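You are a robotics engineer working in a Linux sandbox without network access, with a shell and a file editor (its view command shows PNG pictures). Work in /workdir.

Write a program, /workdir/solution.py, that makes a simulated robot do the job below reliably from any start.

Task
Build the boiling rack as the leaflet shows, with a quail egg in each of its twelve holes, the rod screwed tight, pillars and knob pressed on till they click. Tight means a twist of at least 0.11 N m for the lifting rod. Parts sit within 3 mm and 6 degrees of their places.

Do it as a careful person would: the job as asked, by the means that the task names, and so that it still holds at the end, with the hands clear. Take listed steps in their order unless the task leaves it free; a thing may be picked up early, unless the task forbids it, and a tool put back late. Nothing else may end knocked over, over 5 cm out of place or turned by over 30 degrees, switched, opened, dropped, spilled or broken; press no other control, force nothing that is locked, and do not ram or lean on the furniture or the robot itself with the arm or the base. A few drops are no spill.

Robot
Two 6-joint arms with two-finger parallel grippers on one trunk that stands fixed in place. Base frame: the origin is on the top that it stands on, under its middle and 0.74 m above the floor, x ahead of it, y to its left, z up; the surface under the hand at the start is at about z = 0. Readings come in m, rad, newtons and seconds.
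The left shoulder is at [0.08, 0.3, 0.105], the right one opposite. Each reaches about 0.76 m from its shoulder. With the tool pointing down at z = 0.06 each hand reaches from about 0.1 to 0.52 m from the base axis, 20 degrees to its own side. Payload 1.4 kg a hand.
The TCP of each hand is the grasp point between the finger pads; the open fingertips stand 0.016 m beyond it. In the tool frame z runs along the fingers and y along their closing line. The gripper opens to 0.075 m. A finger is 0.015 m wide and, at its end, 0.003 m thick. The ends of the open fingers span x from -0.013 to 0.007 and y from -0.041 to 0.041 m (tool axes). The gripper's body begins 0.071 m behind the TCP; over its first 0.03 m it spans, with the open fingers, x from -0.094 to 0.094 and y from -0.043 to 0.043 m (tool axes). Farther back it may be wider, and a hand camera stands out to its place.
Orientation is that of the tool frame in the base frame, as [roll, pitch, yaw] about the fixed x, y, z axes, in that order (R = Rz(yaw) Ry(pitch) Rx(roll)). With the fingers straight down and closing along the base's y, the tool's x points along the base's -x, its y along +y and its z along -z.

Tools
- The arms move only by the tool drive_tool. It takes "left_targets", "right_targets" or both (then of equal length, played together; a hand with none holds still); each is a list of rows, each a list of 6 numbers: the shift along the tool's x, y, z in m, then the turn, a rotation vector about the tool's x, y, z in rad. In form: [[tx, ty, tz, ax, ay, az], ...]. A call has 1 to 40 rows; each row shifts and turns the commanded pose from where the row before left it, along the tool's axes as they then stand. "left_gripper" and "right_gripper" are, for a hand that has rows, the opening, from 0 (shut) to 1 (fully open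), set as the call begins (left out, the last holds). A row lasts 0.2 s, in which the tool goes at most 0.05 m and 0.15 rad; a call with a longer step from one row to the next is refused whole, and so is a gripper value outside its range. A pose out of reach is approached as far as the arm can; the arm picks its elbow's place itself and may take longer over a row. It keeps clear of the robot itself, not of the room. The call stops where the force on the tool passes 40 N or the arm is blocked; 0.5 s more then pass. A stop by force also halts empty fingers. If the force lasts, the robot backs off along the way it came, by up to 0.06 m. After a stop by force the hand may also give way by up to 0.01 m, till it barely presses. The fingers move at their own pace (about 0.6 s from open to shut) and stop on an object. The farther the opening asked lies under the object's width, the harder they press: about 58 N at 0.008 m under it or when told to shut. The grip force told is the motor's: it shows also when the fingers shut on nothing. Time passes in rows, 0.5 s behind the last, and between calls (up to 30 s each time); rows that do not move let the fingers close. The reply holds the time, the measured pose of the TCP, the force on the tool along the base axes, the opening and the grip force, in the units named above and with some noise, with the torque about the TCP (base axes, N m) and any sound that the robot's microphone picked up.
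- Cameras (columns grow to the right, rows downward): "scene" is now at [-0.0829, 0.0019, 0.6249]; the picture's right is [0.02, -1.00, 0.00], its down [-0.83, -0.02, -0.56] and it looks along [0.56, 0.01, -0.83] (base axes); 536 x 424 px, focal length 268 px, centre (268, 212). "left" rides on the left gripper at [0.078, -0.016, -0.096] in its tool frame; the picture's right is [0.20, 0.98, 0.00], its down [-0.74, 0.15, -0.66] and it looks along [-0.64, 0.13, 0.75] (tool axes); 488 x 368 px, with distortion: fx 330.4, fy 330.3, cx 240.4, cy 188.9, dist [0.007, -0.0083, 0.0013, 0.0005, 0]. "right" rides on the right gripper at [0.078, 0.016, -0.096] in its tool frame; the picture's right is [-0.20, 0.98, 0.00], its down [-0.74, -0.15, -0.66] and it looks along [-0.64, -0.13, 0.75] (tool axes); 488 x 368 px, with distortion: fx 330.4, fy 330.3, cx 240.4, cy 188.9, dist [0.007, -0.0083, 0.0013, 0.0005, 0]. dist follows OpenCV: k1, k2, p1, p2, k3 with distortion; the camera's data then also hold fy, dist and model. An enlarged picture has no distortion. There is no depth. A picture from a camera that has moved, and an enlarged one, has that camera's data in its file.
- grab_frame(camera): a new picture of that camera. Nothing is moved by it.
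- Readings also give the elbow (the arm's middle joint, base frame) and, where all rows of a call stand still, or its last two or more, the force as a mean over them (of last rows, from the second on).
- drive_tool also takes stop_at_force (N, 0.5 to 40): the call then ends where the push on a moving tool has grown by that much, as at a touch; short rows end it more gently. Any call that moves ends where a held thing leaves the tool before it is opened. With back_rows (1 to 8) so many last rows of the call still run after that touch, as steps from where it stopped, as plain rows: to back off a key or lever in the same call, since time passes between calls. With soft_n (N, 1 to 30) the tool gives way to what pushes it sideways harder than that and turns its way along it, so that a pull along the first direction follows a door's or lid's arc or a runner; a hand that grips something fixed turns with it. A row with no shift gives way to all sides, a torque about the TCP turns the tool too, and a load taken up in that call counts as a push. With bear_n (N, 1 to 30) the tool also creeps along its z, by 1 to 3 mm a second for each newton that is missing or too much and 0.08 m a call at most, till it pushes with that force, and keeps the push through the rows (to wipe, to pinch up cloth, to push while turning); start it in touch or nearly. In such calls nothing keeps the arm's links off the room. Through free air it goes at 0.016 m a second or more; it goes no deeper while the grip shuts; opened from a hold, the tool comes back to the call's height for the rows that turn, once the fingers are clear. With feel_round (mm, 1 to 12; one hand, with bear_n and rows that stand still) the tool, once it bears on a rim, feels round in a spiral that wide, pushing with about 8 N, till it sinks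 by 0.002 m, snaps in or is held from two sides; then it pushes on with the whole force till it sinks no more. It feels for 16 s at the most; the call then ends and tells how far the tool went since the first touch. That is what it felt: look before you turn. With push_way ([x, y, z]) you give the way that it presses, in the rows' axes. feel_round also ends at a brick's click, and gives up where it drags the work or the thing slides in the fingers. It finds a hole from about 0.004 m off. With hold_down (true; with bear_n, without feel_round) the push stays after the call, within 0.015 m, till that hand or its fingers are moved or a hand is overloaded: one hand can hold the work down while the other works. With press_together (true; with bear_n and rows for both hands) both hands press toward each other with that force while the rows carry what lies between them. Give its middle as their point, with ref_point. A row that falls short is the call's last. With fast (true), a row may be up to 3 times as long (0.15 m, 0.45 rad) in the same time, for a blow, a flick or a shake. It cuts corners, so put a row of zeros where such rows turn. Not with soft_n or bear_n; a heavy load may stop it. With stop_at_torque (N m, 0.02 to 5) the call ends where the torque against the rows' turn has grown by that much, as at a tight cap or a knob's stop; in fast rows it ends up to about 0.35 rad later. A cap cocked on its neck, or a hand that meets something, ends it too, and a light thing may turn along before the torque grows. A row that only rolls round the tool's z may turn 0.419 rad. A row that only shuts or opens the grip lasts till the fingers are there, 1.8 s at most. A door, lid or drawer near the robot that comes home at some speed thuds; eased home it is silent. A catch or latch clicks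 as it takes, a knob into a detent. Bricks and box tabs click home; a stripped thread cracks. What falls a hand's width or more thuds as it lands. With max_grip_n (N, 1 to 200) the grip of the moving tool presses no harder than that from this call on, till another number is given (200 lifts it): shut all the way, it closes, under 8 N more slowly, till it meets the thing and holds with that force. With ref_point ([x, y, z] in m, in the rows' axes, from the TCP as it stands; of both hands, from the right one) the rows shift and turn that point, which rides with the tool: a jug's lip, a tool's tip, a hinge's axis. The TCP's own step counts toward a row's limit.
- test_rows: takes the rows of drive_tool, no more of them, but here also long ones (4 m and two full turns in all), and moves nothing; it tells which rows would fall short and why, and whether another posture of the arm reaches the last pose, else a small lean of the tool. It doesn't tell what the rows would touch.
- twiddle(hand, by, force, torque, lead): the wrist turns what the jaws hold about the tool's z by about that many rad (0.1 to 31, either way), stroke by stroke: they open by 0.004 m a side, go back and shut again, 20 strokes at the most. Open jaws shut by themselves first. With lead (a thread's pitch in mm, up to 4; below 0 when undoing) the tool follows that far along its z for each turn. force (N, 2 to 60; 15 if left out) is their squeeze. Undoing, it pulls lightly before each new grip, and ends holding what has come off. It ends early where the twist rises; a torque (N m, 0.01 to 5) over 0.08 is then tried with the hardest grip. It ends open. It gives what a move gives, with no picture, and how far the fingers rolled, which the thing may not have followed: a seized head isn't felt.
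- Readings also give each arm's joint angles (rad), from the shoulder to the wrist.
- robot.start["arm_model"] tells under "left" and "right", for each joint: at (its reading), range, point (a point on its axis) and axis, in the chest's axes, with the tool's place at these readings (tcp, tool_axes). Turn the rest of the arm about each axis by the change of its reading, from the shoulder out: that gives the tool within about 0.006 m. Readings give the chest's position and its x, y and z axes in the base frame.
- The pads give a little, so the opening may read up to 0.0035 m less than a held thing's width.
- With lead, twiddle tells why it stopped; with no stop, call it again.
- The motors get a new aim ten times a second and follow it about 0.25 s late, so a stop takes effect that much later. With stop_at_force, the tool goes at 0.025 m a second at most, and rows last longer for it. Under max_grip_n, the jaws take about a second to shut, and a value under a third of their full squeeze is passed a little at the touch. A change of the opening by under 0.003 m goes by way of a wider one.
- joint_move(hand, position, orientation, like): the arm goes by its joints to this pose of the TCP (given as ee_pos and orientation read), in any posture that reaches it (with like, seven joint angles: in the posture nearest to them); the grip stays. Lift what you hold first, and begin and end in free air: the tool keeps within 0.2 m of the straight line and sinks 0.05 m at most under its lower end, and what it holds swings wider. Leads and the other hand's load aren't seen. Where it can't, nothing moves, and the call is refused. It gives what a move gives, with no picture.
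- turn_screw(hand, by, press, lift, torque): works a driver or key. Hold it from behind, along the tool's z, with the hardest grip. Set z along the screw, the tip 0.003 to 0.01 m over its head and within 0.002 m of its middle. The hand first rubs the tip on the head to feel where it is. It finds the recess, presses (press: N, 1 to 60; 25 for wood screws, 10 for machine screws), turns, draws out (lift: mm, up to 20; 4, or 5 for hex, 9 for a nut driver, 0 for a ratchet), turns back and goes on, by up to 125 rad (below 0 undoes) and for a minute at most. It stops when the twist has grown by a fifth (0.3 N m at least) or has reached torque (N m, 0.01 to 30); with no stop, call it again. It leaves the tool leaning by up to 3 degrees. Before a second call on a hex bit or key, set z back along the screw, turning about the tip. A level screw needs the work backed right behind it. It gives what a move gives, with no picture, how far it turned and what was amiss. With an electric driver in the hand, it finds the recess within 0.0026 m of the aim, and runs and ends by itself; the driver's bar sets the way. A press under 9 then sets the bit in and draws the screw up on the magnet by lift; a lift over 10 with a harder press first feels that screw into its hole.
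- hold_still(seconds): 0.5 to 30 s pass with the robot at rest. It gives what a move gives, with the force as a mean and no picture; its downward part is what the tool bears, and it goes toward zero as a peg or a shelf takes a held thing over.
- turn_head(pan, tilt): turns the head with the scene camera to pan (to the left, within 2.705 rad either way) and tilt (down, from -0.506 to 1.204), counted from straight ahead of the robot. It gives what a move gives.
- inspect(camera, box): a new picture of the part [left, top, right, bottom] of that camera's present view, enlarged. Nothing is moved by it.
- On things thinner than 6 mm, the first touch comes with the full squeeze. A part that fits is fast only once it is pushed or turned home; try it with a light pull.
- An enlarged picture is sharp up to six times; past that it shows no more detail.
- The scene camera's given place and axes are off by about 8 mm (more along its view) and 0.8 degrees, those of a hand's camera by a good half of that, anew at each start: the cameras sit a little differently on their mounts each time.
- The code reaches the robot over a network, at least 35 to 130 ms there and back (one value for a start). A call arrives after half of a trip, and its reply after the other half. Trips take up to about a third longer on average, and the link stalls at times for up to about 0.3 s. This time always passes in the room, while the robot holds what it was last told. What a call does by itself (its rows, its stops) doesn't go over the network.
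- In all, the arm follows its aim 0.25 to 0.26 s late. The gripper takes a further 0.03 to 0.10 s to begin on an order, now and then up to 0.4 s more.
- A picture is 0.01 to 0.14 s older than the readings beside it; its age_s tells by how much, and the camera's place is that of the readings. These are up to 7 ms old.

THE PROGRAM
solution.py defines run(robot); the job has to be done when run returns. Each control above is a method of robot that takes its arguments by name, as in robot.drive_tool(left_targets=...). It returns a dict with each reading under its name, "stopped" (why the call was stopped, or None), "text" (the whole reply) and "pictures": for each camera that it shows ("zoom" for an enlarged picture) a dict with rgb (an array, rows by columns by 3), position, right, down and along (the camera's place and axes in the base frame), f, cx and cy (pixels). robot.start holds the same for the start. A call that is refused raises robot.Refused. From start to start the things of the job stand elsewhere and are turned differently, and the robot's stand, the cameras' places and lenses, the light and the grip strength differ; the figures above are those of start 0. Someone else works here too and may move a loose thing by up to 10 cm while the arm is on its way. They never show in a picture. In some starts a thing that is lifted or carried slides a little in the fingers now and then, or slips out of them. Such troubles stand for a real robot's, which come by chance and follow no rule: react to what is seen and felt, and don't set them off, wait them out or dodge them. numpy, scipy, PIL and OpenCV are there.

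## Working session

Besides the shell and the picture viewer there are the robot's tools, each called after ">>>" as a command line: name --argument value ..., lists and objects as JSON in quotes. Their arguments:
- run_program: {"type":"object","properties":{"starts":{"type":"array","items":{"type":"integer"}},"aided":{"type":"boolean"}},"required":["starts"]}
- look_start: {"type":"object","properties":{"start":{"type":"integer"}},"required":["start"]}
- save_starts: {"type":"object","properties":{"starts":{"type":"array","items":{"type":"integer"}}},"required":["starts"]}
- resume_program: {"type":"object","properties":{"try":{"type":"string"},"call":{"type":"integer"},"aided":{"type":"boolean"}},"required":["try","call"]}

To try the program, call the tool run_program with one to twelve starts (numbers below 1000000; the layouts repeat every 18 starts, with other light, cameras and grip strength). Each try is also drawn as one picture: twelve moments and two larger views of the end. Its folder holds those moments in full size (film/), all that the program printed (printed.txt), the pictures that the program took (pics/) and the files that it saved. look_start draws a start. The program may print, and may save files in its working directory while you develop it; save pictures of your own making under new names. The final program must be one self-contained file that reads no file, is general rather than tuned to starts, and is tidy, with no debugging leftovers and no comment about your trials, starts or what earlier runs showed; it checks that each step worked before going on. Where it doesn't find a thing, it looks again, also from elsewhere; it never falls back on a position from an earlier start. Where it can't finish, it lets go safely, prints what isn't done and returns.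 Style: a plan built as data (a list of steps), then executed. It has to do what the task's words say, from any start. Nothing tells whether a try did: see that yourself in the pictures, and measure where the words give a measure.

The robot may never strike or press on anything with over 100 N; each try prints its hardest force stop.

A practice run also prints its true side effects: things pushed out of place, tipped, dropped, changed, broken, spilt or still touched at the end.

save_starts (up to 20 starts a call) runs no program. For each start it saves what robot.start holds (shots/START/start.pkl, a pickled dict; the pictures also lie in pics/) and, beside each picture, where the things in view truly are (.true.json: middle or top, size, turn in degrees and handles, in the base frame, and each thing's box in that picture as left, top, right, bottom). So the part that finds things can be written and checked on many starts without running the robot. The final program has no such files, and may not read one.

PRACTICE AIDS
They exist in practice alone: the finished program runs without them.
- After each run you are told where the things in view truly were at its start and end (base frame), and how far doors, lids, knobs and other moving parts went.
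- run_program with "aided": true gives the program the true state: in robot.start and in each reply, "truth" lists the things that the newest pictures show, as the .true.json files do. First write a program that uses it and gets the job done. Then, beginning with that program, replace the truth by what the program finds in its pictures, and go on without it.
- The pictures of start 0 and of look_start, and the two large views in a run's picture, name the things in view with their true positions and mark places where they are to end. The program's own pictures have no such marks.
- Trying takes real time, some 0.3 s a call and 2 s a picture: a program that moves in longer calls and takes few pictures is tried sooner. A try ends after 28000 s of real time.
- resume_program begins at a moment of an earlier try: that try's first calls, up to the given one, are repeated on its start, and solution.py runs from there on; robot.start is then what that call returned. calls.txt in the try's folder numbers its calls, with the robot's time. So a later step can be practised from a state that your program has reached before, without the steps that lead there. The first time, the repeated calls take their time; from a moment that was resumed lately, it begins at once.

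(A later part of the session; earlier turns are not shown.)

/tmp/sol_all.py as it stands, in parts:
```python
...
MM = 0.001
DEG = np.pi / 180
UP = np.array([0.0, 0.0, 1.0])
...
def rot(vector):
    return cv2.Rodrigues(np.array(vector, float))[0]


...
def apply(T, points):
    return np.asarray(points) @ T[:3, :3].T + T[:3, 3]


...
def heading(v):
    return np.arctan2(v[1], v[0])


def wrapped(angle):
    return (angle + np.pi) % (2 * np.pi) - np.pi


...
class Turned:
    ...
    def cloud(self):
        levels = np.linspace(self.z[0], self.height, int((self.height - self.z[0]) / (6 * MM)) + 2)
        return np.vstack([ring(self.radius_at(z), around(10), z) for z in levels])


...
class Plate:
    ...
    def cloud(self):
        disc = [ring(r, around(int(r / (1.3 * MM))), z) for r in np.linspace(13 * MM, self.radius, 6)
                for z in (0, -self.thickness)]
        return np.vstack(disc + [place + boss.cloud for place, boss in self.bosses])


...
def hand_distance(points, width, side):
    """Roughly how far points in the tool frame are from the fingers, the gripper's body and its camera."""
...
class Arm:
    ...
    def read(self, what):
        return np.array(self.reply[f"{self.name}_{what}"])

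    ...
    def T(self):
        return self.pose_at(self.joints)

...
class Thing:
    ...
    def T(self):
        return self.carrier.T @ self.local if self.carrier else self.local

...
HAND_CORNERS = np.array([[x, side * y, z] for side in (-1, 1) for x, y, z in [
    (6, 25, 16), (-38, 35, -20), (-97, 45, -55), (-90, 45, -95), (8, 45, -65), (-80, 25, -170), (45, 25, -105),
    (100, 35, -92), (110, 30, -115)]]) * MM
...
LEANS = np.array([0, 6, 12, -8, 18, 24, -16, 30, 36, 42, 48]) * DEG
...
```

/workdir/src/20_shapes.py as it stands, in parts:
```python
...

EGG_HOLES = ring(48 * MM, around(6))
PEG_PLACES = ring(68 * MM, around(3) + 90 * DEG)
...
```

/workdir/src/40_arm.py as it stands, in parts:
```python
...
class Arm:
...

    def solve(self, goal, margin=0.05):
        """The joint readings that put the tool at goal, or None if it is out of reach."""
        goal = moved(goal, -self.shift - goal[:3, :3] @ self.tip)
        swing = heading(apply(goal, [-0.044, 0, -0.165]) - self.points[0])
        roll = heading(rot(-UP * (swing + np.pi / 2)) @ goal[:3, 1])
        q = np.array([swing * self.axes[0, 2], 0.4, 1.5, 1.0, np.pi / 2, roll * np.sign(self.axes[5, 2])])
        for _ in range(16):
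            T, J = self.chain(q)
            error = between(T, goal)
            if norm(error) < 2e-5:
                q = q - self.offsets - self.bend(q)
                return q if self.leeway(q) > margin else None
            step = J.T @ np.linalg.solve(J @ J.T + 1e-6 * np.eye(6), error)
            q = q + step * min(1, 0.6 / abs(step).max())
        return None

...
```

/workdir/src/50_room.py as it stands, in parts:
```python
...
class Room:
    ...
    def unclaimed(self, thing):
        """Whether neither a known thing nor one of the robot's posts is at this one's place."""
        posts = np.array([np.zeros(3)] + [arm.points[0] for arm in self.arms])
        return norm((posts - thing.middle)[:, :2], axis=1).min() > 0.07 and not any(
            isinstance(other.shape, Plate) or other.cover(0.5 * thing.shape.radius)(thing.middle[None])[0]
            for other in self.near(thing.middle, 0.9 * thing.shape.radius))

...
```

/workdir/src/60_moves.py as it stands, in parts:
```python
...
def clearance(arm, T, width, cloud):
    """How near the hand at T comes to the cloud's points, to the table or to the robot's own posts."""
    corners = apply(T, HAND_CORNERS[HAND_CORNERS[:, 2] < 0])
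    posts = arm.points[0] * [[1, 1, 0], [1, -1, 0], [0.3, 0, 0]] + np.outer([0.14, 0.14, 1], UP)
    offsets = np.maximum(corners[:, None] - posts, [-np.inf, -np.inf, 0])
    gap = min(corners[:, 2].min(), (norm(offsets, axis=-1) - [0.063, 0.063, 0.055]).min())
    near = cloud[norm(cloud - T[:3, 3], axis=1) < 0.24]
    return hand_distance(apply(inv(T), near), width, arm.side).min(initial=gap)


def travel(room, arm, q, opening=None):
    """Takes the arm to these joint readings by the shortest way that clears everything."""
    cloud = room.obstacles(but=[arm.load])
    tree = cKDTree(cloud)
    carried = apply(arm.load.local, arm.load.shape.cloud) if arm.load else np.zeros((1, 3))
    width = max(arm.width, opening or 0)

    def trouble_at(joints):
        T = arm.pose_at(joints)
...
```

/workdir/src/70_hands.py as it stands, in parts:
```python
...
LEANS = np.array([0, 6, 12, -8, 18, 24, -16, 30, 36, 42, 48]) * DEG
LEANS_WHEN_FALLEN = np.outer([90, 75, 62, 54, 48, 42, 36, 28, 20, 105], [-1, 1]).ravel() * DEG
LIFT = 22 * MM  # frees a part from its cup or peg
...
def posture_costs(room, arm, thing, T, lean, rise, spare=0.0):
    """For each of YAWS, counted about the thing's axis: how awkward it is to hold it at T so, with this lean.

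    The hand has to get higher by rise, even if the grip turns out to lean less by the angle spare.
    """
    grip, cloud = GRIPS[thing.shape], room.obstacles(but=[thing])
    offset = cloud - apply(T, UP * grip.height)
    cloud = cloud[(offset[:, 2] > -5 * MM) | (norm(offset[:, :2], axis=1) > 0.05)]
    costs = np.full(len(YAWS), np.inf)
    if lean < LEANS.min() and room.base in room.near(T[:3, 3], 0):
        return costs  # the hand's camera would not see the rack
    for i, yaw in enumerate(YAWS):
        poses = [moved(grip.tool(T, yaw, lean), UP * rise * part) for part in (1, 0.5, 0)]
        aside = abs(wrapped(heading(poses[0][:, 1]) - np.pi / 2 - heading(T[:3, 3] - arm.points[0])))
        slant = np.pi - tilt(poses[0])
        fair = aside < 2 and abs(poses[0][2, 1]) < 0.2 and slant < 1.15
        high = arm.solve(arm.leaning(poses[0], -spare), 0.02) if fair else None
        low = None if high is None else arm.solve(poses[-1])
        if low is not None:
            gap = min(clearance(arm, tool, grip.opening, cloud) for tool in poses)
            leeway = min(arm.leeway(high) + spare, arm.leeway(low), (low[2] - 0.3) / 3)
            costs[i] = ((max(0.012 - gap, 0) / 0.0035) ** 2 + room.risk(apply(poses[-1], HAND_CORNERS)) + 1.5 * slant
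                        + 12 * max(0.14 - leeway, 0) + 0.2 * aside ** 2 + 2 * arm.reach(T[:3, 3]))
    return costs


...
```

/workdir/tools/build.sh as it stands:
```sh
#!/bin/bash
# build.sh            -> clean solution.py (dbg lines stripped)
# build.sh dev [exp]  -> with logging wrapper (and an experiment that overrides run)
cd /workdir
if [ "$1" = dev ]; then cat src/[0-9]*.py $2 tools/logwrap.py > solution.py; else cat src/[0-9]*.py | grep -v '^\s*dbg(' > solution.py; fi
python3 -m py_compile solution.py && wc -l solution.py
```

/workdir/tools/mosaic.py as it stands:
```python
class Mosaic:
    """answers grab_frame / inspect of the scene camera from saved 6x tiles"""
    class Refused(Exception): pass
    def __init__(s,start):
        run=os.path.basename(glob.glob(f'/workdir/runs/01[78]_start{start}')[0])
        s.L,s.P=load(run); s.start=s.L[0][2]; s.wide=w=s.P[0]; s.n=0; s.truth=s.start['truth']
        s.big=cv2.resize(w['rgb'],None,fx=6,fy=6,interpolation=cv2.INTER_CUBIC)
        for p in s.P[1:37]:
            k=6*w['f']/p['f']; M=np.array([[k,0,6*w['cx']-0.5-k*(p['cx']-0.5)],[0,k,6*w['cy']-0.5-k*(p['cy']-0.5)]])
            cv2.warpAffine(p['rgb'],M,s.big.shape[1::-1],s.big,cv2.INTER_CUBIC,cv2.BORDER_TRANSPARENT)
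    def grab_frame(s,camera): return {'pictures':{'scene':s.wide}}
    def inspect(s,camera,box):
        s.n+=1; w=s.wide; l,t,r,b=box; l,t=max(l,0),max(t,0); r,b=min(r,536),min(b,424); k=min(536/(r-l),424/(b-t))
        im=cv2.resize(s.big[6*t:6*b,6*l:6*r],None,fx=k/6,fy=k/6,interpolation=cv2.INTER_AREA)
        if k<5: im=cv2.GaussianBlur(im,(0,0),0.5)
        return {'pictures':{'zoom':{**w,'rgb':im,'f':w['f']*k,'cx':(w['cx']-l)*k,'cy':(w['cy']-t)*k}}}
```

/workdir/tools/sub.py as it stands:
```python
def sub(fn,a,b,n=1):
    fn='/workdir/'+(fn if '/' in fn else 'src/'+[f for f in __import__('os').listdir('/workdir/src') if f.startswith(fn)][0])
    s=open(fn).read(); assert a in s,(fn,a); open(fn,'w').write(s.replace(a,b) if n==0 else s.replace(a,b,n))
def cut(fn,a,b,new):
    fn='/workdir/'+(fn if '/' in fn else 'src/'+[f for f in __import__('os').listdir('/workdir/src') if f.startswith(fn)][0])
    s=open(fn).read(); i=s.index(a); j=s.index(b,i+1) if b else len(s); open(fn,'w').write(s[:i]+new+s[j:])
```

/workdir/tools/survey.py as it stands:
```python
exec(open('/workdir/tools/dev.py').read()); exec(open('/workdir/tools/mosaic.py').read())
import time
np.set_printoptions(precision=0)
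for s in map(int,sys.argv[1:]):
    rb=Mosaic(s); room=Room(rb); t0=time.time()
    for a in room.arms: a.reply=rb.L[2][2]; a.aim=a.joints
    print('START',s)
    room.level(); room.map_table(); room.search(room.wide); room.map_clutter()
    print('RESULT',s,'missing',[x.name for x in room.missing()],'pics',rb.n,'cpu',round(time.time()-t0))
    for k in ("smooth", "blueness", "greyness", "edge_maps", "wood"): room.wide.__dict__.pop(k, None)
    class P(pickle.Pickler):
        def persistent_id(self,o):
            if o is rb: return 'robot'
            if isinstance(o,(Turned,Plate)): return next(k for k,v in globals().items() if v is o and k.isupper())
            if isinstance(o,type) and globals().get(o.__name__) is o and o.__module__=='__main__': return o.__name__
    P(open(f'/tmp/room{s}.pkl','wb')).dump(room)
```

```bash
cd /workdir && export OMP_NUM_THREADS=1 && cat > /tmp/ed.py <<'E'
exec(open('/workdir/tools/sub.py').read())
cut('60','''    corners = apply(T, HAND_CORNERS[HAND''','''def travel''','''    near = cloud[norm(cloud - T[:3, 3], axis=1) < 0.24]
    gaps = hand_distance(apply(inv(T), np.vstack([POSTS[:, :3], near])), width, arm.side)
    gaps[:len(POSTS)] -= POSTS[:, 3]
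    return min(gaps.min(), apply(T, HAND_CORNERS[HAND_CORNERS[:, 2] < 0])[:, 2].min())


''')
sub('20','''EGG_HOLES = ring''','''POSTS = np.array([[60, y, z, 62] for y in (-300, 300) for z in (60, 100)]  # balls round the robot's fixed parts
                 + [[10 - 0.3 * z, 0, z, 50 if z < 70 else 25] for z in range(20, 300, 40)]) * MM
EGG_HOLES = ring''')
sub('50','''        posts = np.array([np.zeros(3)] + [arm.points[0] for arm in self.arms])
        return norm((posts - thing.middle)[:, :2], axis=1).min() > 0.07 and not any(''','''        return norm((POSTS[:, :3] - thing.middle)[:, :2], axis=1).min() > 0.065 and not any(''')
sub('70','''        aside = abs(wrapped(heading(poses[0][:, 1]) - np.pi / 2 - heading(T[:3, 3] - arm.points[0])))
''','''        aside = abs(arm.bearings(poses[0])[1])
''')
sub('40','''    def solve(self, goal, margin=0.05):''','''    def bearings(self, T):
        """Roughly how far the arm has to swing, and the hand to roll, for the tool pose T."""
        swing = heading(apply(T, [-0.044, 0, -0.165]) - self.points[0])
        return swing, wrapped(heading(T[:, 1]) - np.pi / 2 - swing)

    def solve(self, goal, margin=0.05):''')
sub('40','''        swing = heading(apply(goal, [-0.044, 0, -0.165]) - self.points[0])
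        roll = heading(rot(-UP * (swing + np.pi / 2)) @ goal[:3, 1])
''','''        swing, roll = self.bearings(goal)
''')
E
python3 /tmp/ed.py; (python3 tools/dry.py 18 26 28 > /tmp/s1.txt 2>&1 &  python3 tools/dry.py 29 32 34  > /tmp/s2.txt 2>&1; wait); cat /tmp/s1.txt /tmp/s2.txt | tr '\n' ' ' | sed 's/START/\nSTART/g' | tr -s ' '
```

```text
START 18 pR12:2.0 pR0:2.3 pL36:4.1 eR6:1.7 eR0:1.2 eL18:2.2 eR0:1.3 eL0:1.0 eL0:1.5 uL0:1.5 rR24:2.9 stroke left [ 75. 0. 240.] eL0:1.3 travel left option 16 cost 0.96 eL6:2.1 eL0:1.2 eL0:1.8 eL0:1.6 eL-8:3.0 kR24:3.4 cpu 42 
START 26 pL0:1.7 pR18:3.2 pL42:3.9 eR0:1.3 eR0:1.5 eL0:1.0 eR0:1.3 eL0:1.2 eL0:1.2 uL0:1.4 rR18:2.3 stroke left [ 60. 0. 240.] eL0:1.8 travel left option 16 cost 1.01 eL12:2.4 eL0:1.2 eR0:1.7 eL0:1.5 eL-16:3.8 TROUBLE stand six eggs in the upper tier the egg can't be brought to its place as it is held cpu 46 
START 28 pL12:2.4 pR6:1.9 pR12:2.5 eR0:1.4 eR0:1.1 eR0:1.3 eL18:2.1 eR0:1.2 eL0:1.0 uL0:1.4 rR18:2.5 stroke left [ 60. 0. 225.] eL0:1.4 travel left option 16 cost 1.0 eR0:1.9 eR0:1.9 eL0:1.3 eL0:1.7 eL-8:2.2 kL12:2.5 travel left option 16 cost 1.04 travel left option 16 cost 1.25 cpu 39 
START 29 pR18:3.4 pR48:4.5 pR36:4.0 eR0:2.2 eL0:2.1 eR0:1.8 eL0:1.5 eR0:1.8 eR0:1.4 uL18:2.9 rR24:2.8 stroke right [150. 6. 225.] eR18:2.7 eR12:2.8 eR12:2.2 eL-8:2.6 eR0:1.8 eR24:2.8 kR18:2.6 cpu 55 
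START 32 pL24:3.1 pR6:1.6 pR24:2.8 eR18:2.5 eL18:2.4 eR12:2.0 eR0:1.8 eL6:1.6 eL0:1.5 uL12:2.5 rR30:3.3 stroke left [ 30. 12. 135.] eR42:4.2 eL18:2.8 eR24:2.8 eR-8:2.6 eL-8:2.4 eL24:2.6 kR30:3.2 cpu 81 
START 34 pR0:1.2 pR0:1.6 pL-48:5.9* pL0:0.9 eR0:1.2 eL18:2.1 eR0:1.2 eR0:1.3 eL0:1.0 eL0:1.1 uL0:1.4 rR24:2.9 stroke left [ 45. 0. 225.] eR0:1.3 eL0:1.4 eR0:1.8 eR0:2.4 eL0:2.1 eL-8:2.3 kR12:2.1 cpu 38 
```

```bash
cd /workdir && export OMP_NUM_THREADS=1 && python3 - <<'E'
exec(open('/workdir/tools/sub.py').read())
sub('70','if lean < LEANS.min() and','if lean < -22 * DEG and')
sub('70','np.outer([90, 75, 62, 54, 48, 42, 36, 28, 20, 105]','np.outer([90, 75, 62, 54, 48, 42, 36, 28, 18, 105]')
E
(python3 tools/dry.py 19 20 21 22 24 25 26 > /tmp/s1.txt 2>&1 &  python3 tools/dry.py 27 30 31 33 35  > /tmp/s2.txt 2>&1; wait); cat /tmp/s1.txt /tmp/s2.txt | tr '\n' ' ' | sed 's/START/\nSTART/g' | tr -s ' '; tools/build.sh dev
```

```text
START 19 pR12:2.1 pR0:1.7 pL-48:12.3* pR0:1.2 eL12:2.1 eL6:1.6 eR18:2.3 eL0:1.4 eR0:1.1 eR0:1.7 uL18:2.7 rR18:2.5 stroke right [150. 0. 225.] eR12:2.1 travel right option 16 cost 0.74 eR12:2.6 eR6:1.7 eL-8:2.3 eR0:1.7 eR18:2.4 kR18:2.3 cpu 42 
START 20 pL12:2.3 pR0:1.4 pL36:3.7 eR12:2.1 eL18:2.3 eR6:1.6 eR0:1.4 eL0:1.2 eL0:1.2 uL6:2.3 rR24:3.0 stroke left [ 75. 6. 225.] eR18:2.8 eL12:2.2 eR-8:2.5 eR0:2.2 eL0:1.8 eL24:2.6 kR24:2.7 cpu 37 
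START 21 pR0:1.1 pR24:3.0 pR30:3.2 eL6:1.7 eL0:1.3 eR18:2.1 eL0:1.3 eR0:0.9 eR0:1.0 uL12:2.4 rR12:2.0 stroke right [165. 0. 225.] eR0:1.3 travel right option 16 cost 1.0 eR0:1.8 eR0:1.7 eL0:1.8 eR0:1.7 eR0:2.2 kR12:2.6 cpu 37 
START 22 pR12:2.0 pR0:1.5 pR24:3.0 eL12:2.0 eL0:1.6 eR18:2.3 eL0:1.3 eR0:1.6 eR0:1.3 uL18:2.8 rR18:2.5 stroke right [150. 0. 225.] eR12:2.0 eL-8:2.3 eR6:1.9 eL0:2.2 eR0:1.7 eR18:2.4 kR18:2.3 cpu 36 
START 24 pR12:2.1 pR0:1.6 pL12:2.2 eR0:1.3 eR0:1.1 eL18:2.2 eR0:1.4 eR0:1.3 eL0:1.1 uL0:1.6 rR18:2.6 stroke left [ 60. 0. 225.] eL6:1.7 travel left option 16 cost 1.02 eR0:1.9 eL0:1.5 eL6:2.2 eL0:1.7 eL0:2.5 kR18:2.4 cpu 29 
START 25 pR0:1.4 pR0:1.3 pR0:1.5 eL0:1.3 eL0:1.3 eR0:2.0 eL0:1.3 eR0:1.0 eR0:1.1 uL6:2.2 rR12:2.1 stroke right [165. 0. 225.] eL6:1.8 travel right option 16 cost 0.77 eR12:2.4 eR0:1.2 eR0:1.4 eR0:1.5 eL12:2.2 kR12:2.3 cpu 27 
START 26 pL0:1.7 pR18:3.2 pL42:3.9 eR0:1.3 eR0:1.5 eL0:1.0 eR0:1.3 eL0:1.2 eL0:1.2 uL0:1.4 rR18:2.3 stroke left [ 60. 0. 240.] eL0:1.8 travel left option 16 cost 1.01 eL12:2.4 eL0:1.2 eR0:1.7 eL0:1.5 eL-16:3.8 kR-36:3.1* kL12:2.1 cpu 45 
START 27 pR0:1.3 pR0:1.6 pR-8:2.9 eL0:1.7 eL0:1.2 eR18:2.1 eL0:1.3 eR0:1.0 eL18:2.3 uL12:2.3 rR12:2.0 stroke right [165. 0. 225.] eR0:1.1 travel right option 16 cost 0.99 eR0:1.9 eR0:1.3 eL0:1.7 eR0:1.6 eR-8:2.2 kR12:1.7 cpu 33 
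START 30 pL12:2.4 pR0:1.4 pL12:2.3 eR12:2.1 eR6:1.6 eL18:2.5 eR0:1.4 eL0:1.5 eL0:1.4 uL6:2.0 rR24:3.3 stroke left [ 75. 6. 225.] eL12:2.3 eL12:2.6 eL12:2.3 eR-8:2.4 eL0:1.8 eL24:2.9 kR24:3.1 cpu 45 
START 31 pR12:2.0 pR0:1.6 pR12:2.2 eR0:1.5 eL6:1.7 eR18:2.3 eL0:1.6 eR0:1.2 eR0:1.3 uL18:3.0 rR18:2.6 stroke right [150. 0. 225.] eR12:2.3 eR12:2.5 eR6:2.0 eR0:1.6 eR0:1.8 eR18:2.7 kR18:2.6 cpu 36 
START 33 pL0:1.9 pL24:3.1 pR12:2.4 eR12:2.0 eR0:1.7 eL0:1.3 eR0:1.5 eL0:1.7 eR6:1.8 uL0:1.7 travel left option 16 cost 0.72 rR24:3.0 stroke left [ 75. 0. 225.] eL6:1.5 travel left option 16 cost 1.0 eR0:2.4 eL0:1.3 eR0:2.1 eL0:1.7 eL18:2.4 kL12:2.0 cpu 36 
START 35 pR12:2.1 pR0:1.4 pR0:1.3 eL12:2.1 eL0:1.8 eR0:1.3 eL0:1.5 eR0:1.6 eL6:1.8 uL18:2.8 travel left option 16 cost 0.73 rR18:2.6 stroke right [150. 0. 225.] eR12:2.0 travel right option 16 cost 0.75 eL24:2.7 eR0:1.8 eR6:2.4 eR0:1.9 eR0:2.4 kR-16:3.1 cpu 40 1894 solution.py
```

>>> run_program --starts '[38,39,40,44,46,47,48,50,51,52,53,55]' --aided true

```text
start 38: the program ran to its end; ended at 984 s after 784 calls; force stops 0; side effects: none; picture: runs/021_start38/film.png
truly, at the start (base frame, m): egg rack base middle [0.359, 0.04, 0.016], turned -83.0 degrees; upper egg tier middle [0.434, 0.254, 0.01], turned -76.0 degrees; fresh quail egg middle [0.233, 0.329, 0.023], turned 128.0 degrees; fresh quail egg middle [0.283, 0.33, 0.023], turned 140.0 degrees; fresh quail egg middle [0.234, 0.279, 0.023], turned 50.0 degrees; fresh quail egg middle [0.284, 0.279, 0.023], turned -176.0 degrees; fresh quail egg middle [0.235, 0.229, 0.023], turned 6.0 degrees; fresh quail egg middle [0.285, 0.229, 0.023], turned -146.0 degrees; fresh quail egg middle [0.157, -0.117, 0.023], turned 10.0 degrees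; fresh quail egg middle [0.205, -0.105, 0.023], turned 16.0 degrees; fresh quail egg middle [0.169, -0.166, 0.023], turned 19.0 degrees; fresh quail egg middle [0.218, -0.153, 0.023], turned 125.0 degrees; fresh quail egg middle [0.182, -0.214, 0.023], turned -126.0 degrees; fresh quail egg middle [0.23, -0.202, 0.023], turned 75.0 degrees; rack pillar middle [0.221, 0.002, 0.028], turned -28.0 degrees; rack pillar middle [0.19, -0.047, 0.028], turned -133.0 degrees
truly, at the end (base frame, m): egg rack base middle [0.359, 0.04, 0.016], turned -87.0 degrees; upper egg tier middle [0.358, 0.041, 0.071], turned -87.0 degrees; fresh quail egg middle [0.399, 0.067, 0.073], turned 109.0 degrees; fresh quail egg middle [0.316, 0.062, 0.024], turned 49.0 degrees; fresh quail egg middle [0.356, 0.089, 0.073], turned 170.0 degrees; fresh quail egg middle [0.356, 0.089, 0.024], turned -21.0 degrees; fresh quail egg middle [0.315, 0.063, 0.073], turned 5.0 degrees; fresh quail egg middle [0.319, 0.014, 0.024], turned 43.0 degrees; fresh quail egg middle [0.361, -0.007, 0.073], turned -59.0 degrees; fresh quail egg middle [0.318, 0.014, 0.073], turned -42.0 degrees; fresh quail egg middle [0.401, 0.019, 0.073], turned 102.0 degrees; rack pillar middle [0.427, 0.044, 0.043], turned 20.0 degrees; rack pillar middle [0.329, -0.02, 0.043], turned -131.0 degrees; rack pillar middle [0.322, 0.097, 0.043], turned 118.0 degrees; lifting rod middle [0.359, 0.04, 0.078], turned -55.0 degrees; rack knob middle [0.359, 0.04, 0.143], turned -31.0 degrees

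start 39: the program ran to its end; ended at 1169 s after 967 calls; force stops 0; side effects: none; picture: runs/021_start39/film.png
truly, at the start (base frame, m): egg rack base middle [0.273, -0.07, 0.016], turned -94.0 degrees; upper egg tier middle [0.443, 0.14, 0.01], turned -104.0 degrees; fresh quail egg middle [0.226, 0.193, 0.023], turned 114.0 degrees; fresh quail egg middle [0.275, 0.182, 0.023], turned 126.0 degrees; fresh quail egg middle [0.215, 0.144, 0.023], turned 37.0 degrees; fresh quail egg middle [0.264, 0.133, 0.023], turned 170.0 degrees; fresh quail egg middle [0.204, 0.095, 0.023], turned -7.0 degrees; fresh quail egg middle [0.253, 0.084, 0.023], turned -159.0 degrees; fresh quail egg middle [0.236, -0.242, 0.023], turned -2.0 degrees; fresh quail egg middle [0.286, -0.241, 0.023], turned 3.0 degrees; fresh quail egg middle [0.238, -0.292, 0.023], turned 7.0 degrees; fresh quail egg middle [0.288, -0.291, 0.023], turned 112.0 degrees; fresh quail egg middle [0.239, -0.342, 0.023], turned -138.0 degrees; fresh quail egg middle [0.289, -0.341, 0.023], turned 63.0 degrees; rack pillar middle [0.119, -0.189, 0.028], turned -175.0 degrees; rack pillar middle [0.634, -0.324, 0.028], turned -79.0 degrees
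truly, at the end (base frame, m): egg rack base middle [0.216, -0.07, 0.016], turned -105.0 degrees; upper egg tier middle [0.217, -0.07, 0.071], turned -106.0 degrees; fresh quail egg middle [0.17, -0.083, 0.024], turned 68.0 degrees; fresh quail egg middle [0.183, -0.036, 0.073], turned -12.0 degrees; fresh quail egg middle [0.229, -0.024, 0.073], turned -22.0 degrees; fresh quail egg middle [0.17, -0.082, 0.073], turned 92.0 degrees; fresh quail egg middle [0.25, -0.104, 0.073], turned -61.0 degrees; fresh quail egg middle [0.263, -0.058, 0.073], turned -1.0 degrees; fresh quail egg middle [0.204, -0.116, 0.073], turned 46.0 degrees; fresh quail egg middle [0.249, -0.104, 0.024], turned -28.0 degrees; fresh quail egg middle [0.203, -0.117, 0.024], turned 96.0 degrees; rack pillar middle [0.199, -0.005, 0.043], turned 125.0 degrees; rack pillar middle [0.168, -0.118, 0.043], turned 22.0 degrees; lifting rod middle [0.216, -0.07, 0.078], turned -66.0 degrees; rack knob middle [0.216, -0.07, 0.143], turned -14.0 degrees; pot support arm middle [0.285, 0.359, 0.073], turned -90.0 degrees

start 40: the program ran to its end; ended at 312 s after 271 calls; force stops 0; side effects: er pillar is still touched; picture: runs/021_start40/film.png
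truly, at the start (base frame, m): egg rack base middle [0.347, -0.042, 0.016], turned -89.0 degrees; upper egg tier middle [0.445, 0.193, 0.01], turned 69.0 degrees; fresh quail egg middle [0.219, 0.213, 0.023], turned 103.0 degrees; fresh quail egg middle [0.264, 0.193, 0.023], turned 115.0 degrees; fresh quail egg middle [0.198, 0.167, 0.023], turned 26.0 degrees; fresh quail egg middle [0.244, 0.147, 0.023], turned 159.0 degrees; fresh quail egg middle [0.178, 0.121, 0.023], turned -19.0 degrees; fresh quail egg middle [0.224, 0.101, 0.023], turned -170.0 degrees; fresh quail egg middle [0.195, -0.236, 0.023], turned 17.0 degrees; fresh quail egg middle [0.241, -0.218, 0.023], turned 23.0 degrees; fresh quail egg middle [0.213, -0.283, 0.023], turned 26.0 degrees; fresh quail egg middle [0.26, -0.264, 0.023], turned 132.0 degrees; fresh quail egg middle [0.231, -0.329, 0.023], turned -119.0 degrees; fresh quail egg middle [0.278, -0.311, 0.023], turned 82.0 degrees; rack pillar middle [0.237, -0.104, 0.028], turned 174.0 degrees; rack pillar middle [0.346, -0.337, 0.028], turned 180.0 degrees
truly, at the end (base frame, m): egg rack base middle [0.64, -0.347, 0.043], turned -135.0 degrees; upper egg tier middle [0.445, 0.193, 0.01], turned 69.0 degrees; fresh quail egg middle [0.219, 0.213, 0.023], turned 103.0 degrees; fresh quail egg middle [0.264, 0.193, 0.023], turned 115.0 degrees; fresh quail egg middle [0.198, 0.167, 0.023], turned 26.0 degrees; fresh quail egg middle [0.244, 0.147, 0.023], turned 159.0 degrees; fresh quail egg middle [0.178, 0.121, 0.023], turned -19.0 degrees; fresh quail egg middle [0.224, 0.101, 0.023], turned -170.0 degrees; fresh quail egg middle [0.195, -0.236, 0.023], turned 17.0 degrees; fresh quail egg middle [0.241, -0.218, 0.023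], turned 23.0 degrees; fresh quail egg middle [0.213, -0.283, 0.023], turned 26.0 degrees; fresh quail egg middle [0.26, -0.264, 0.023], turned 132.0 degrees; fresh quail egg middle [0.231, -0.329, 0.023], turned -119.0 degrees; fresh quail egg middle [0.278, -0.311, 0.023], turned 82.0 degrees; rack pillar middle [0.692, -0.399, 0.045], turned 107.0 degrees; rack pillar middle [0.674, -0.283, 0.054], turned 174.0 degrees

start 44: the program ran to its end; ended at 1361 s after 1112 calls; force stops 0; side effects: none; picture: runs/021_start44/film.png
truly, at the start (base frame, m): egg rack base middle [0.216, 0.052, 0.016], turned 87.0 degrees; upper egg tier middle [0.439, 0.266, 0.01], turned 2.0 degrees; fresh quail egg middle [0.153, 0.287, 0.023], turned 161.0 degrees; fresh quail egg middle [0.194, 0.315, 0.023], turned 173.0 degrees; fresh quail egg middle [0.182, 0.245, 0.023], turned 84.0 degrees; fresh quail egg middle [0.223, 0.274, 0.023], turned -143.0 degrees; fresh quail egg middle [0.21, 0.204, 0.023], turned 40.0 degrees; fresh quail egg middle [0.251, 0.233, 0.023], turned -112.0 degrees; fresh quail egg middle [0.231, -0.104, 0.023], turned 9.0 degrees; fresh quail egg middle [0.28, -0.092, 0.023], turned 15.0 degrees; fresh quail egg middle [0.243, -0.152, 0.023], turned 18.0 degrees; fresh quail egg middle [0.292, -0.141, 0.023], turned 124.0 degrees; fresh quail egg middle [0.254, -0.201, 0.023], turned -127.0 degrees; fresh quail egg middle [0.303, -0.19, 0.023], turned 74.0 degrees; rack pillar middle [0.528, 0.154, 0.028], turned 71.0 degrees; rack pillar middle [0.522, -0.154, 0.028], turned 29.0 degrees
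truly, at the end (base frame, m): egg rack base middle [0.217, 0.05, 0.016], turned 82.0 degrees; upper egg tier middle [0.217, 0.051, 0.071], turned -38.0 degrees; fresh quail egg middle [0.152, 0.286, 0.023], turned 167.0 degrees; fresh quail egg middle [0.194, 0.314, 0.023], turned 141.0 degrees; fresh quail egg middle [0.223, 0.097, 0.024], turned 47.0 degrees; fresh quail egg middle [0.249, 0.231, 0.023], turned -143.0 degrees; fresh quail egg middle [0.255, 0.021, 0.073], turned -80.0 degrees; fresh quail egg middle [0.254, 0.02, 0.024], turned 50.0 degrees; fresh quail egg middle [0.172, 0.031, 0.024], turned -10.0 degrees; fresh quail egg middle [0.21, 0.002, 0.024], turned 88.0 degrees; fresh quail egg middle [0.255, -0.2, 0.023], turned 123.0 degrees; fresh quail egg middle [0.303, -0.188, 0.023], turned 39.0 degrees; rack pillar middle [0.149, 0.059, 0.043], turned -25.0 degrees; rack pillar middle [0.258, 0.104, 0.043], turned 125.0 degrees; rack pillar middle [0.243, -0.013, 0.043], turned 85.0 degrees; lifting rod middle [0.217, 0.05, 0.078], turned -31.0 degrees

start 46: the program ran to its end; ended at 1074 s after 859 calls; force stops 0; side effects: none; picture: runs/021_start46/film.png
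truly, at the start (base frame, m): egg rack base middle [0.253, 0.033, 0.016], turned 161.0 degrees; upper egg tier middle [0.441, 0.299, 0.01], turned -99.0 degrees; fresh quail egg middle [0.248, 0.334, 0.023], turned 114.0 degrees; fresh quail egg middle [0.297, 0.322, 0.023], turned 126.0 degrees; fresh quail egg middle [0.237, 0.285, 0.023], turned 36.0 degrees; fresh quail egg middle [0.285, 0.274, 0.023], turned 169.0 degrees; fresh quail egg middle [0.225, 0.237, 0.023], turned -8.0 degrees; fresh quail egg middle [0.274, 0.225, 0.023], turned -160.0 degrees; fresh quail egg middle [0.27, -0.149, 0.023], turned -1.0 degrees; fresh quail egg middle [0.32, -0.147, 0.023], turned 4.0 degrees; fresh quail egg middle [0.272, -0.199, 0.023], turned 8.0 degrees; fresh quail egg middle [0.322, -0.197, 0.023], turned 113.0 degrees; fresh quail egg middle [0.275, -0.249, 0.023], turned -137.0 degrees; fresh quail egg middle [0.324, -0.247, 0.023], turned 64.0 degrees; rack pillar middle [0.512, -0.227, 0.028], turned 96.0 degrees; rack pillar middle [0.483, 0.04, 0.028], turned -5.0 degrees
truly, at the end (base frame, m): egg rack base middle [0.253, 0.033, 0.016], turned 158.0 degrees; upper egg tier middle [0.253, 0.034, 0.071], turned 158.0 degrees; fresh quail egg middle [0.291, 0.063, 0.073], turned 86.0 degrees; fresh quail egg middle [0.247, 0.081, 0.073], turned -162.0 degrees; fresh quail egg middle [0.208, 0.052, 0.073], turned -21.0 degrees; fresh quail egg middle [0.297, 0.016, 0.073], turned -21.0 degrees; fresh quail egg middle [0.297, 0.015, 0.024], turned -93.0 degrees; fresh quail egg middle [0.259, -0.015, 0.024], turned 44.0 degrees; fresh quail egg middle [0.26, -0.014, 0.073], turned -148.0 degrees; fresh quail egg middle [0.215, 0.004, 0.073], turned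 119.0 degrees; rack pillar middle [0.32, 0.042, 0.043], turned 179.0 degrees; rack pillar middle [0.227, -0.03, 0.043], turned -63.0 degrees; lifting rod middle [0.253, 0.033, 0.078], turned -69.0 degrees; rack knob middle [0.253, 0.033, 0.143], turned 95.0 degrees; pot support arm middle [0.282, 0.46, 0.073], turned -89.0 degrees; pot support arm middle [0.337, 0.461, 0.073], turned -89.0 degrees

start 47: the program ran to its end; ended at 973 s after 774 calls; force stops 0; side effects: none; picture: runs/021_start47/film.png
truly, at the start (base frame, m): egg rack base middle [0.384, -0.046, 0.016], turned -153.0 degrees; upper egg tier middle [0.452, 0.178, 0.01], turned -86.0 degrees; fresh quail egg middle [0.15, 0.157, 0.023], turned 105.0 degrees; fresh quail egg middle [0.197, 0.138, 0.023], turned 117.0 degrees; fresh quail egg middle [0.131, 0.111, 0.023], turned 27.0 degrees; fresh quail egg middle [0.178, 0.092, 0.023], turned 161.0 degrees; fresh quail egg middle [0.112, 0.064, 0.023], turned -17.0 degrees; fresh quail egg middle [0.159, 0.046, 0.023], turned -169.0 degrees; fresh quail egg middle [0.155, -0.107, 0.023], turned 11.0 degrees; fresh quail egg middle [0.203, -0.094, 0.023], turned 17.0 degrees; fresh quail egg middle [0.168, -0.155, 0.023], turned 20.0 degrees; fresh quail egg middle [0.216, -0.143, 0.023], turned 125.0 degrees; fresh quail egg middle [0.181, -0.204, 0.023], turned -125.0 degrees; fresh quail egg middle [0.229, -0.191, 0.023], turned 76.0 degrees; rack pillar middle [0.491, -0.219, 0.028], turned -40.0 degrees; rack pillar middle [0.522, -0.004, 0.028], turned -146.0 degrees
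truly, at the end (base frame, m): egg rack base middle [0.383, -0.046, 0.016], turned -158.0 degrees; upper egg tier middle [0.383, -0.045, 0.071], turned -158.0 degrees; fresh quail egg middle [0.39, 0.002, 0.073], turned -57.0 degrees; fresh quail egg middle [0.345, -0.015, 0.073], turned 2.0 degrees; fresh quail egg middle [0.339, -0.064, 0.024], turned -130.0 degrees; fresh quail egg middle [0.421, -0.075, 0.024], turned 114.0 degrees; fresh quail egg middle [0.421, -0.075, 0.073], turned -2.0 degrees; fresh quail egg middle [0.428, -0.027, 0.073], turned -60.0 degrees; fresh quail egg middle [0.339, -0.063, 0.073], turned 77.0 degrees; fresh quail egg middle [0.376, -0.093, 0.073], turned 65.0 degrees; rack pillar middle [0.425, 0.008, 0.043], turned -93.0 degrees; rack pillar middle [0.316, -0.036, 0.043], turned -125.0 degrees; rack pillar middle [0.409, -0.109, 0.043], turned 136.0 degrees; lifting rod middle [0.383, -0.046, 0.078], turned -38.0 degrees; rack knob middle [0.383, -0.046, 0.143], turned -115.0 degrees; pot support arm middle [0.285, 0.359, 0.073], turned -90.0 degrees

start 48: the program ran to its end; ended at 1327 s after 1177 calls; force stops 0; side effects: none; picture: runs/021_start48/film.png
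truly, at the start (base frame, m): egg rack base middle [0.376, 0.047, 0.016], turned -93.0 degrees; upper egg tier middle [0.443, 0.297, 0.01], turned -96.0 degrees; fresh quail egg middle [0.135, 0.161, 0.023], turned 163.0 degrees; fresh quail egg middle [0.175, 0.191, 0.023], turned 175.0 degrees; fresh quail egg middle [0.165, 0.121, 0.023], turned 86.0 degrees; fresh quail egg middle [0.205, 0.151, 0.023], turned -141.0 degrees; fresh quail egg middle [0.194, 0.081, 0.023], turned 42.0 degrees; fresh quail egg middle [0.235, 0.111, 0.023], turned -110.0 degrees; fresh quail egg middle [0.142, -0.107, 0.023], turned 13.0 degrees; fresh quail egg middle [0.19, -0.092, 0.023], turned 19.0 degrees; fresh quail egg middle [0.157, -0.155, 0.023], turned 22.0 degrees; fresh quail egg middle [0.205, -0.14, 0.023], turned 128.0 degrees; fresh quail egg middle [0.172, -0.203, 0.023], turned -123.0 degrees; fresh quail egg middle [0.219, -0.188, 0.023], turned 78.0 degrees; rack pillar middle [0.28, -0.109, 0.028], turned -89.0 degrees; rack pillar middle [0.237, -0.03, 0.028], turned 104.0 degrees
truly, at the end (base frame, m): egg rack base middle [0.378, 0.048, 0.016], turned -101.0 degrees; upper egg tier middle [0.378, 0.047, 0.071], turned -101.0 degrees; fresh quail egg middle [0.387, 0.095, 0.073], turned 93.0 degrees; fresh quail egg middle [0.423, 0.063, 0.073], turned -52.0 degrees; fresh quail egg middle [0.205, 0.155, 0.023], turned 58.0 degrees; fresh quail egg middle [0.342, 0.079, 0.024], turned 0.0 degrees; fresh quail egg middle [0.387, 0.095, 0.024], turned -168.0 degrees; fresh quail egg middle [0.332, 0.032, 0.024], turned -18.0 degrees; fresh quail egg middle [0.332, 0.032, 0.073], turned 130.0 degrees; fresh quail egg middle [0.368, 0.0, 0.073], turned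 101.0 degrees; fresh quail egg middle [0.414, 0.016, 0.073], turned 166.0 degrees; rack pillar middle [0.356, 0.112, 0.043], turned -70.0 degrees; rack pillar middle [0.445, 0.034, 0.043], turned 93.0 degrees; rack pillar middle [0.333, -0.004, 0.043], turned 97.0 degrees; lifting rod middle [0.378, 0.048, 0.078], turned -71.0 degrees; rack knob middle [0.444, -0.359, 0.013], turned -65.0 degrees

start 50: the program ran to its end; ended at 1071 s after 933 calls; force stops 0; side effects: none; picture: runs/021_start50/film.png
truly, at the start (base frame, m): egg rack base middle [0.421, 0.041, 0.016], turned -92.0 degrees; upper egg tier middle [0.444, 0.223, 0.01], turned -94.0 degrees; fresh quail egg middle [0.173, 0.215, 0.023], turned 106.0 degrees; fresh quail egg middle [0.22, 0.197, 0.023], turned 118.0 degrees; fresh quail egg middle [0.155, 0.168, 0.023], turned 29.0 degrees; fresh quail egg middle [0.202, 0.15, 0.023], turned 162.0 degrees; fresh quail egg middle [0.138, 0.121, 0.023], turned -15.0 degrees; fresh quail egg middle [0.184, 0.103, 0.023], turned -167.0 degrees; fresh quail egg middle [0.242, -0.111, 0.023], turned -1.0 degrees; fresh quail egg middle [0.292, -0.108, 0.023], turned 5.0 degrees; fresh quail egg middle [0.245, -0.161, 0.023], turned 9.0 degrees; fresh quail egg middle [0.296, -0.158, 0.023], turned 114.0 degrees; fresh quail egg middle [0.249, -0.211, 0.023], turned -136.0 degrees; fresh quail egg middle [0.298, -0.208, 0.023], turned 65.0 degrees; rack pillar middle [0.237, -0.053, 0.028], turned -25.0 degrees; rack pillar middle [0.154, -0.1, 0.028], turned 125.0 degrees
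truly, at the end (base frame, m): egg rack base middle [0.417, 0.042, 0.016], turned -100.0 degrees; upper egg tier middle [0.418, 0.042, 0.071], turned -100.0 degrees; fresh quail egg middle [0.171, 0.215, 0.023], turned 71.0 degrees; fresh quail egg middle [0.218, 0.197, 0.023], turned 84.0 degrees; fresh quail egg middle [0.2, 0.15, 0.023], turned 118.0 degrees; fresh quail egg middle [0.38, 0.073, 0.024], turned -37.0 degrees; fresh quail egg middle [0.425, 0.089, 0.024], turned -57.0 degrees; fresh quail egg middle [0.409, -0.005, 0.024], turned 110.0 degrees; fresh quail egg middle [0.297, -0.109, 0.023], turned -12.0 degrees; fresh quail egg middle [0.251, -0.162, 0.023], turned 4.0 degrees; fresh quail egg middle [0.455, 0.012, 0.024], turned 140.0 degrees; fresh quail egg middle [0.373, 0.026, 0.024], turned 121.0 degrees; fresh quail egg middle [0.304, -0.209, 0.023], turned 16.0 degrees; rack pillar middle [0.484, 0.031, 0.043], turned -4.0 degrees; rack pillar middle [0.374, -0.01, 0.043], turned 86.0 degrees; rack pillar middle [0.394, 0.106, 0.043], turned 19.0 degrees

start 51: the program ran to its end; ended at 1118 s after 849 calls; force stops 0; side effects: none; picture: runs/021_start51/film.png
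truly, at the start (base frame, m): egg rack base middle [0.302, 0.068, 0.016], turned 94.0 degrees; upper egg tier middle [0.431, 0.295, 0.01], turned -98.0 degrees; fresh quail egg middle [0.25, 0.315, 0.023], turned 119.0 degrees; fresh quail egg middle [0.299, 0.308, 0.023], turned 131.0 degrees; fresh quail egg middle [0.243, 0.265, 0.023], turned 42.0 degrees; fresh quail egg middle [0.292, 0.258, 0.023], turned 175.0 degrees; fresh quail egg middle [0.236, 0.216, 0.023], turned -3.0 degrees; fresh quail egg middle [0.286, 0.209, 0.023], turned -154.0 degrees; fresh quail egg middle [0.224, -0.102, 0.023], turned -23.0 degrees; fresh quail egg middle [0.272, -0.118, 0.023], turned -17.0 degrees; fresh quail egg middle [0.208, -0.149, 0.023], turned -13.0 degrees; fresh quail egg middle [0.256, -0.165, 0.023], turned 92.0 degrees; fresh quail egg middle [0.193, -0.197, 0.023], turned -159.0 degrees; fresh quail egg middle [0.24, -0.213, 0.023], turned 42.0 degrees; rack pillar middle [0.461, -0.063, 0.028], turned 145.0 degrees; rack pillar middle [0.517, -0.211, 0.028], turned -122.0 degrees
truly, at the end (base frame, m): egg rack base middle [0.301, 0.066, 0.016], turned 84.0 degrees; upper egg tier middle [0.301, 0.066, 0.071], turned -156.0 degrees; fresh quail egg middle [0.345, 0.086, 0.073], turned 129.0 degrees; fresh quail egg middle [0.344, 0.086, 0.024], turned 106.0 degrees; fresh quail egg middle [0.34, 0.038, 0.073], turned -32.0 degrees; fresh quail egg middle [0.262, 0.094, 0.073], turned -110.0 degrees; fresh quail egg middle [0.306, 0.114, 0.073], turned 150.0 degrees; fresh quail egg middle [0.257, 0.046, 0.073], turned 30.0 degrees; fresh quail egg middle [0.296, 0.019, 0.024], turned -2.0 degrees; fresh quail egg middle [0.296, 0.019, 0.073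], turned -46.0 degrees; rack pillar middle [0.34, 0.122, 0.043], turned 168.0 degrees; rack pillar middle [0.329, 0.004, 0.043], turned 166.0 degrees; lifting rod middle [0.301, 0.066, 0.078], turned -21.0 degrees; rack knob middle [0.301, 0.066, 0.143], turned 25.0 degrees; pot support arm middle [0.279, 0.474, 0.073], turned -80.0 degrees; pot support arm middle [0.334, 0.483, 0.073], turned -80.0 degrees

start 52: the program ran to its end; ended at 528 s after 442 calls; force stops 0; side effects: none; picture: runs/021_start52/film.png
truly, at the start (base frame, m): egg rack base middle [0.17, 0.012, 0.016], turned -90.0 degrees; upper egg tier middle [0.434, 0.306, 0.01], turned -96.0 degrees; fresh quail egg middle [0.248, 0.265, 0.023], turned 113.0 degrees; fresh quail egg middle [0.296, 0.253, 0.023], turned 125.0 degrees; fresh quail egg middle [0.236, 0.216, 0.023], turned 35.0 degrees; fresh quail egg middle [0.284, 0.204, 0.023], turned 169.0 degrees; fresh quail egg middle [0.224, 0.168, 0.023], turned -9.0 degrees; fresh quail egg middle [0.272, 0.156, 0.023], turned -160.0 degrees; fresh quail egg middle [0.303, -0.163, 0.023], turned -2.0 degrees; fresh quail egg middle [0.353, -0.161, 0.023], turned 4.0 degrees; fresh quail egg middle [0.304, -0.213, 0.023], turned 7.0 degrees; fresh quail egg middle [0.355, -0.211, 0.023], turned 112.0 degrees; fresh quail egg middle [0.306, -0.263, 0.023], turned -138.0 degrees; fresh quail egg middle [0.356, -0.261, 0.023], turned 63.0 degrees; rack pillar middle [0.191, -0.107, 0.028], turned 55.0 degrees; rack pillar middle [0.373, -0.017, 0.028], turned 24.0 degrees
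truly, at the end (base frame, m): egg rack base middle [0.169, 0.012, 0.016], turned -90.0 degrees; upper egg tier middle [0.434, 0.306, 0.01], turned -96.0 degrees; fresh quail egg middle [0.248, 0.265, 0.023], turned 113.0 degrees; fresh quail egg middle [0.296, 0.253, 0.023], turned 125.0 degrees; fresh quail egg middle [0.236, 0.216, 0.023], turned 35.0 degrees; fresh quail egg middle [0.284, 0.204, 0.023], turned 169.0 degrees; fresh quail egg middle [0.224, 0.168, 0.023], turned -9.0 degrees; fresh quail egg middle [0.272, 0.156, 0.023], turned -160.0 degrees; fresh quail egg middle [0.303, -0.163, 0.023], turned -2.0 degrees; fresh quail egg middle [0.353, -0.161, 0.023], turned 4.0 degrees; fresh quail egg middle [0.304, -0.213, 0.023], turned 7.0 degrees; fresh quail egg middle [0.355, -0.211, 0.023], turned 112.0 degrees; fresh quail egg middle [0.306, -0.263, 0.023], turned -138.0 degrees; fresh quail egg middle [0.356, -0.261, 0.023], turned 63.0 degrees; rack pillar middle [0.237, 0.013, 0.043], turned 56.0 degrees; rack pillar middle [0.136, -0.047, 0.043], turned 56.0 degrees

start 53: the program ran to its end; ended at 1036 s after 864 calls; force stops 0; side effects: none; picture: runs/021_start53/film.png
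truly, at the start (base frame, m): egg rack base middle [0.339, -0.051, 0.016], turned -157.0 degrees; upper egg tier middle [0.425, 0.152, 0.01], turned -90.0 degrees; fresh quail egg middle [0.249, 0.21, 0.023], turned 109.0 degrees; fresh quail egg middle [0.297, 0.195, 0.023], turned 121.0 degrees; fresh quail egg middle [0.234, 0.162, 0.023], turned 31.0 degrees; fresh quail egg middle [0.281, 0.147, 0.023], turned 165.0 degrees; fresh quail egg middle [0.218, 0.115, 0.023], turned -13.0 degrees; fresh quail egg middle [0.266, 0.1, 0.023], turned -164.0 degrees; fresh quail egg middle [0.255, -0.216, 0.023], turned -5.0 degrees; fresh quail egg middle [0.305, -0.217, 0.023], turned 1.0 degrees; fresh quail egg middle [0.255, -0.266, 0.023], turned 5.0 degrees; fresh quail egg middle [0.305, -0.267, 0.023], turned 110.0 degrees; fresh quail egg middle [0.255, -0.316, 0.023], turned -140.0 degrees; fresh quail egg middle [0.304, -0.317, 0.023], turned 61.0 degrees; rack pillar middle [0.359, -0.414, 0.028], turned -74.0 degrees; rack pillar middle [0.359, -0.292, 0.028], turned 63.0 degrees
truly, at the end (base frame, m): egg rack base middle [0.337, -0.052, 0.016], turned -161.0 degrees; upper egg tier middle [0.338, -0.052, 0.071], turned -160.0 degrees; fresh quail egg middle [0.301, -0.021, 0.073], turned -135.0 degrees; fresh quail egg middle [0.347, -0.004, 0.073], turned 139.0 degrees; fresh quail egg middle [0.292, -0.068, 0.024], turned -117.0 degrees; fresh quail egg middle [0.373, -0.083, 0.024], turned 35.0 degrees; fresh quail egg middle [0.383, -0.036, 0.073], turned 7.0 degrees; fresh quail egg middle [0.292, -0.068, 0.073], turned -38.0 degrees; fresh quail egg middle [0.329, -0.099, 0.073], turned -136.0 degrees; fresh quail egg middle [0.374, -0.083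, 0.073], turned 32.0 degrees; rack pillar middle [0.27, -0.04, 0.043], turned -10.0 degrees; lifting rod middle [0.337, -0.052, 0.078], turned -59.0 degrees; rack knob middle [0.337, -0.052, 0.143], turned 85.0 degrees; pot support arm middle [0.285, 0.359, 0.073], turned -90.0 degrees; pot support arm middle [0.34, 0.359, 0.073], turned -90.0 degrees; pot support arm middle [0.395, 0.359, 0.073], turned -90.0 degrees

start 55: the program ran to its end; ended at 1302 s after 1061 calls; force stops 0; side effects: none; picture: runs/021_start55/film.png
truly, at the start (base frame, m): egg rack base middle [0.355, -0.04, 0.016], turned -89.0 degrees; upper egg tier middle [0.433, 0.179, 0.01], turned -172.0 degrees; fresh quail egg middle [0.165, 0.205, 0.023], turned 149.0 degrees; fresh quail egg middle [0.211, 0.223, 0.023], turned 161.0 degrees; fresh quail egg middle [0.184, 0.158, 0.023], turned 71.0 degrees; fresh quail egg middle [0.23, 0.177, 0.023], turned -155.0 degrees; fresh quail egg middle [0.202, 0.112, 0.023], turned 27.0 degrees; fresh quail egg middle [0.249, 0.131, 0.023], turned -124.0 degrees; fresh quail egg middle [0.211, -0.211, 0.023], turned 6.0 degrees; fresh quail egg middle [0.26, -0.203, 0.023], turned 12.0 degrees; fresh quail egg middle [0.219, -0.261, 0.023], turned 15.0 degrees; fresh quail egg middle [0.268, -0.252, 0.023], turned 120.0 degrees; fresh quail egg middle [0.228, -0.31, 0.023], turned -130.0 degrees; fresh quail egg middle [0.277, -0.302, 0.023], turned 71.0 degrees; rack pillar middle [0.19, -0.015, 0.028], turned -57.0 degrees; rack pillar middle [0.452, -0.121, 0.007], turned -180.0 degrees
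truly, at the end (base frame, m): egg rack base middle [0.355, -0.041, 0.016], turned -98.0 degrees; upper egg tier middle [0.354, -0.041, 0.071], turned 142.0 degrees; fresh quail egg middle [0.361, 0.007, 0.073], turned -145.0 degrees; fresh quail egg middle [0.316, -0.011, 0.073], turned -54.0 degrees; fresh quail egg middle [0.31, -0.058, 0.024], turned -108.0 degrees; fresh quail egg middle [0.392, -0.071, 0.024], turned -27.0 degrees; fresh quail egg middle [0.392, -0.07, 0.073], turned -30.0 degrees; fresh quail egg middle [0.31, -0.058, 0.073], turned -171.0 degrees; fresh quail egg middle [0.347, -0.088, 0.073], turned 46.0 degrees; fresh quail egg middle [0.399, -0.023, 0.073], turned 96.0 degrees; rack pillar middle [0.422, -0.051, 0.043], turned -110.0 degrees; rack pillar middle [0.312, -0.094, 0.043], turned 157.0 degrees; rack pillar middle [0.33, 0.023, 0.043], turned -27.0 degrees; lifting rod middle [0.355, -0.041, 0.078], turned -55.0 degrees; rack knob middle [0.355, -0.041, 0.143], turned 134.0 degrees; pot support arm middle [0.285, 0.359, 0.073], turned -90.0 degrees
```

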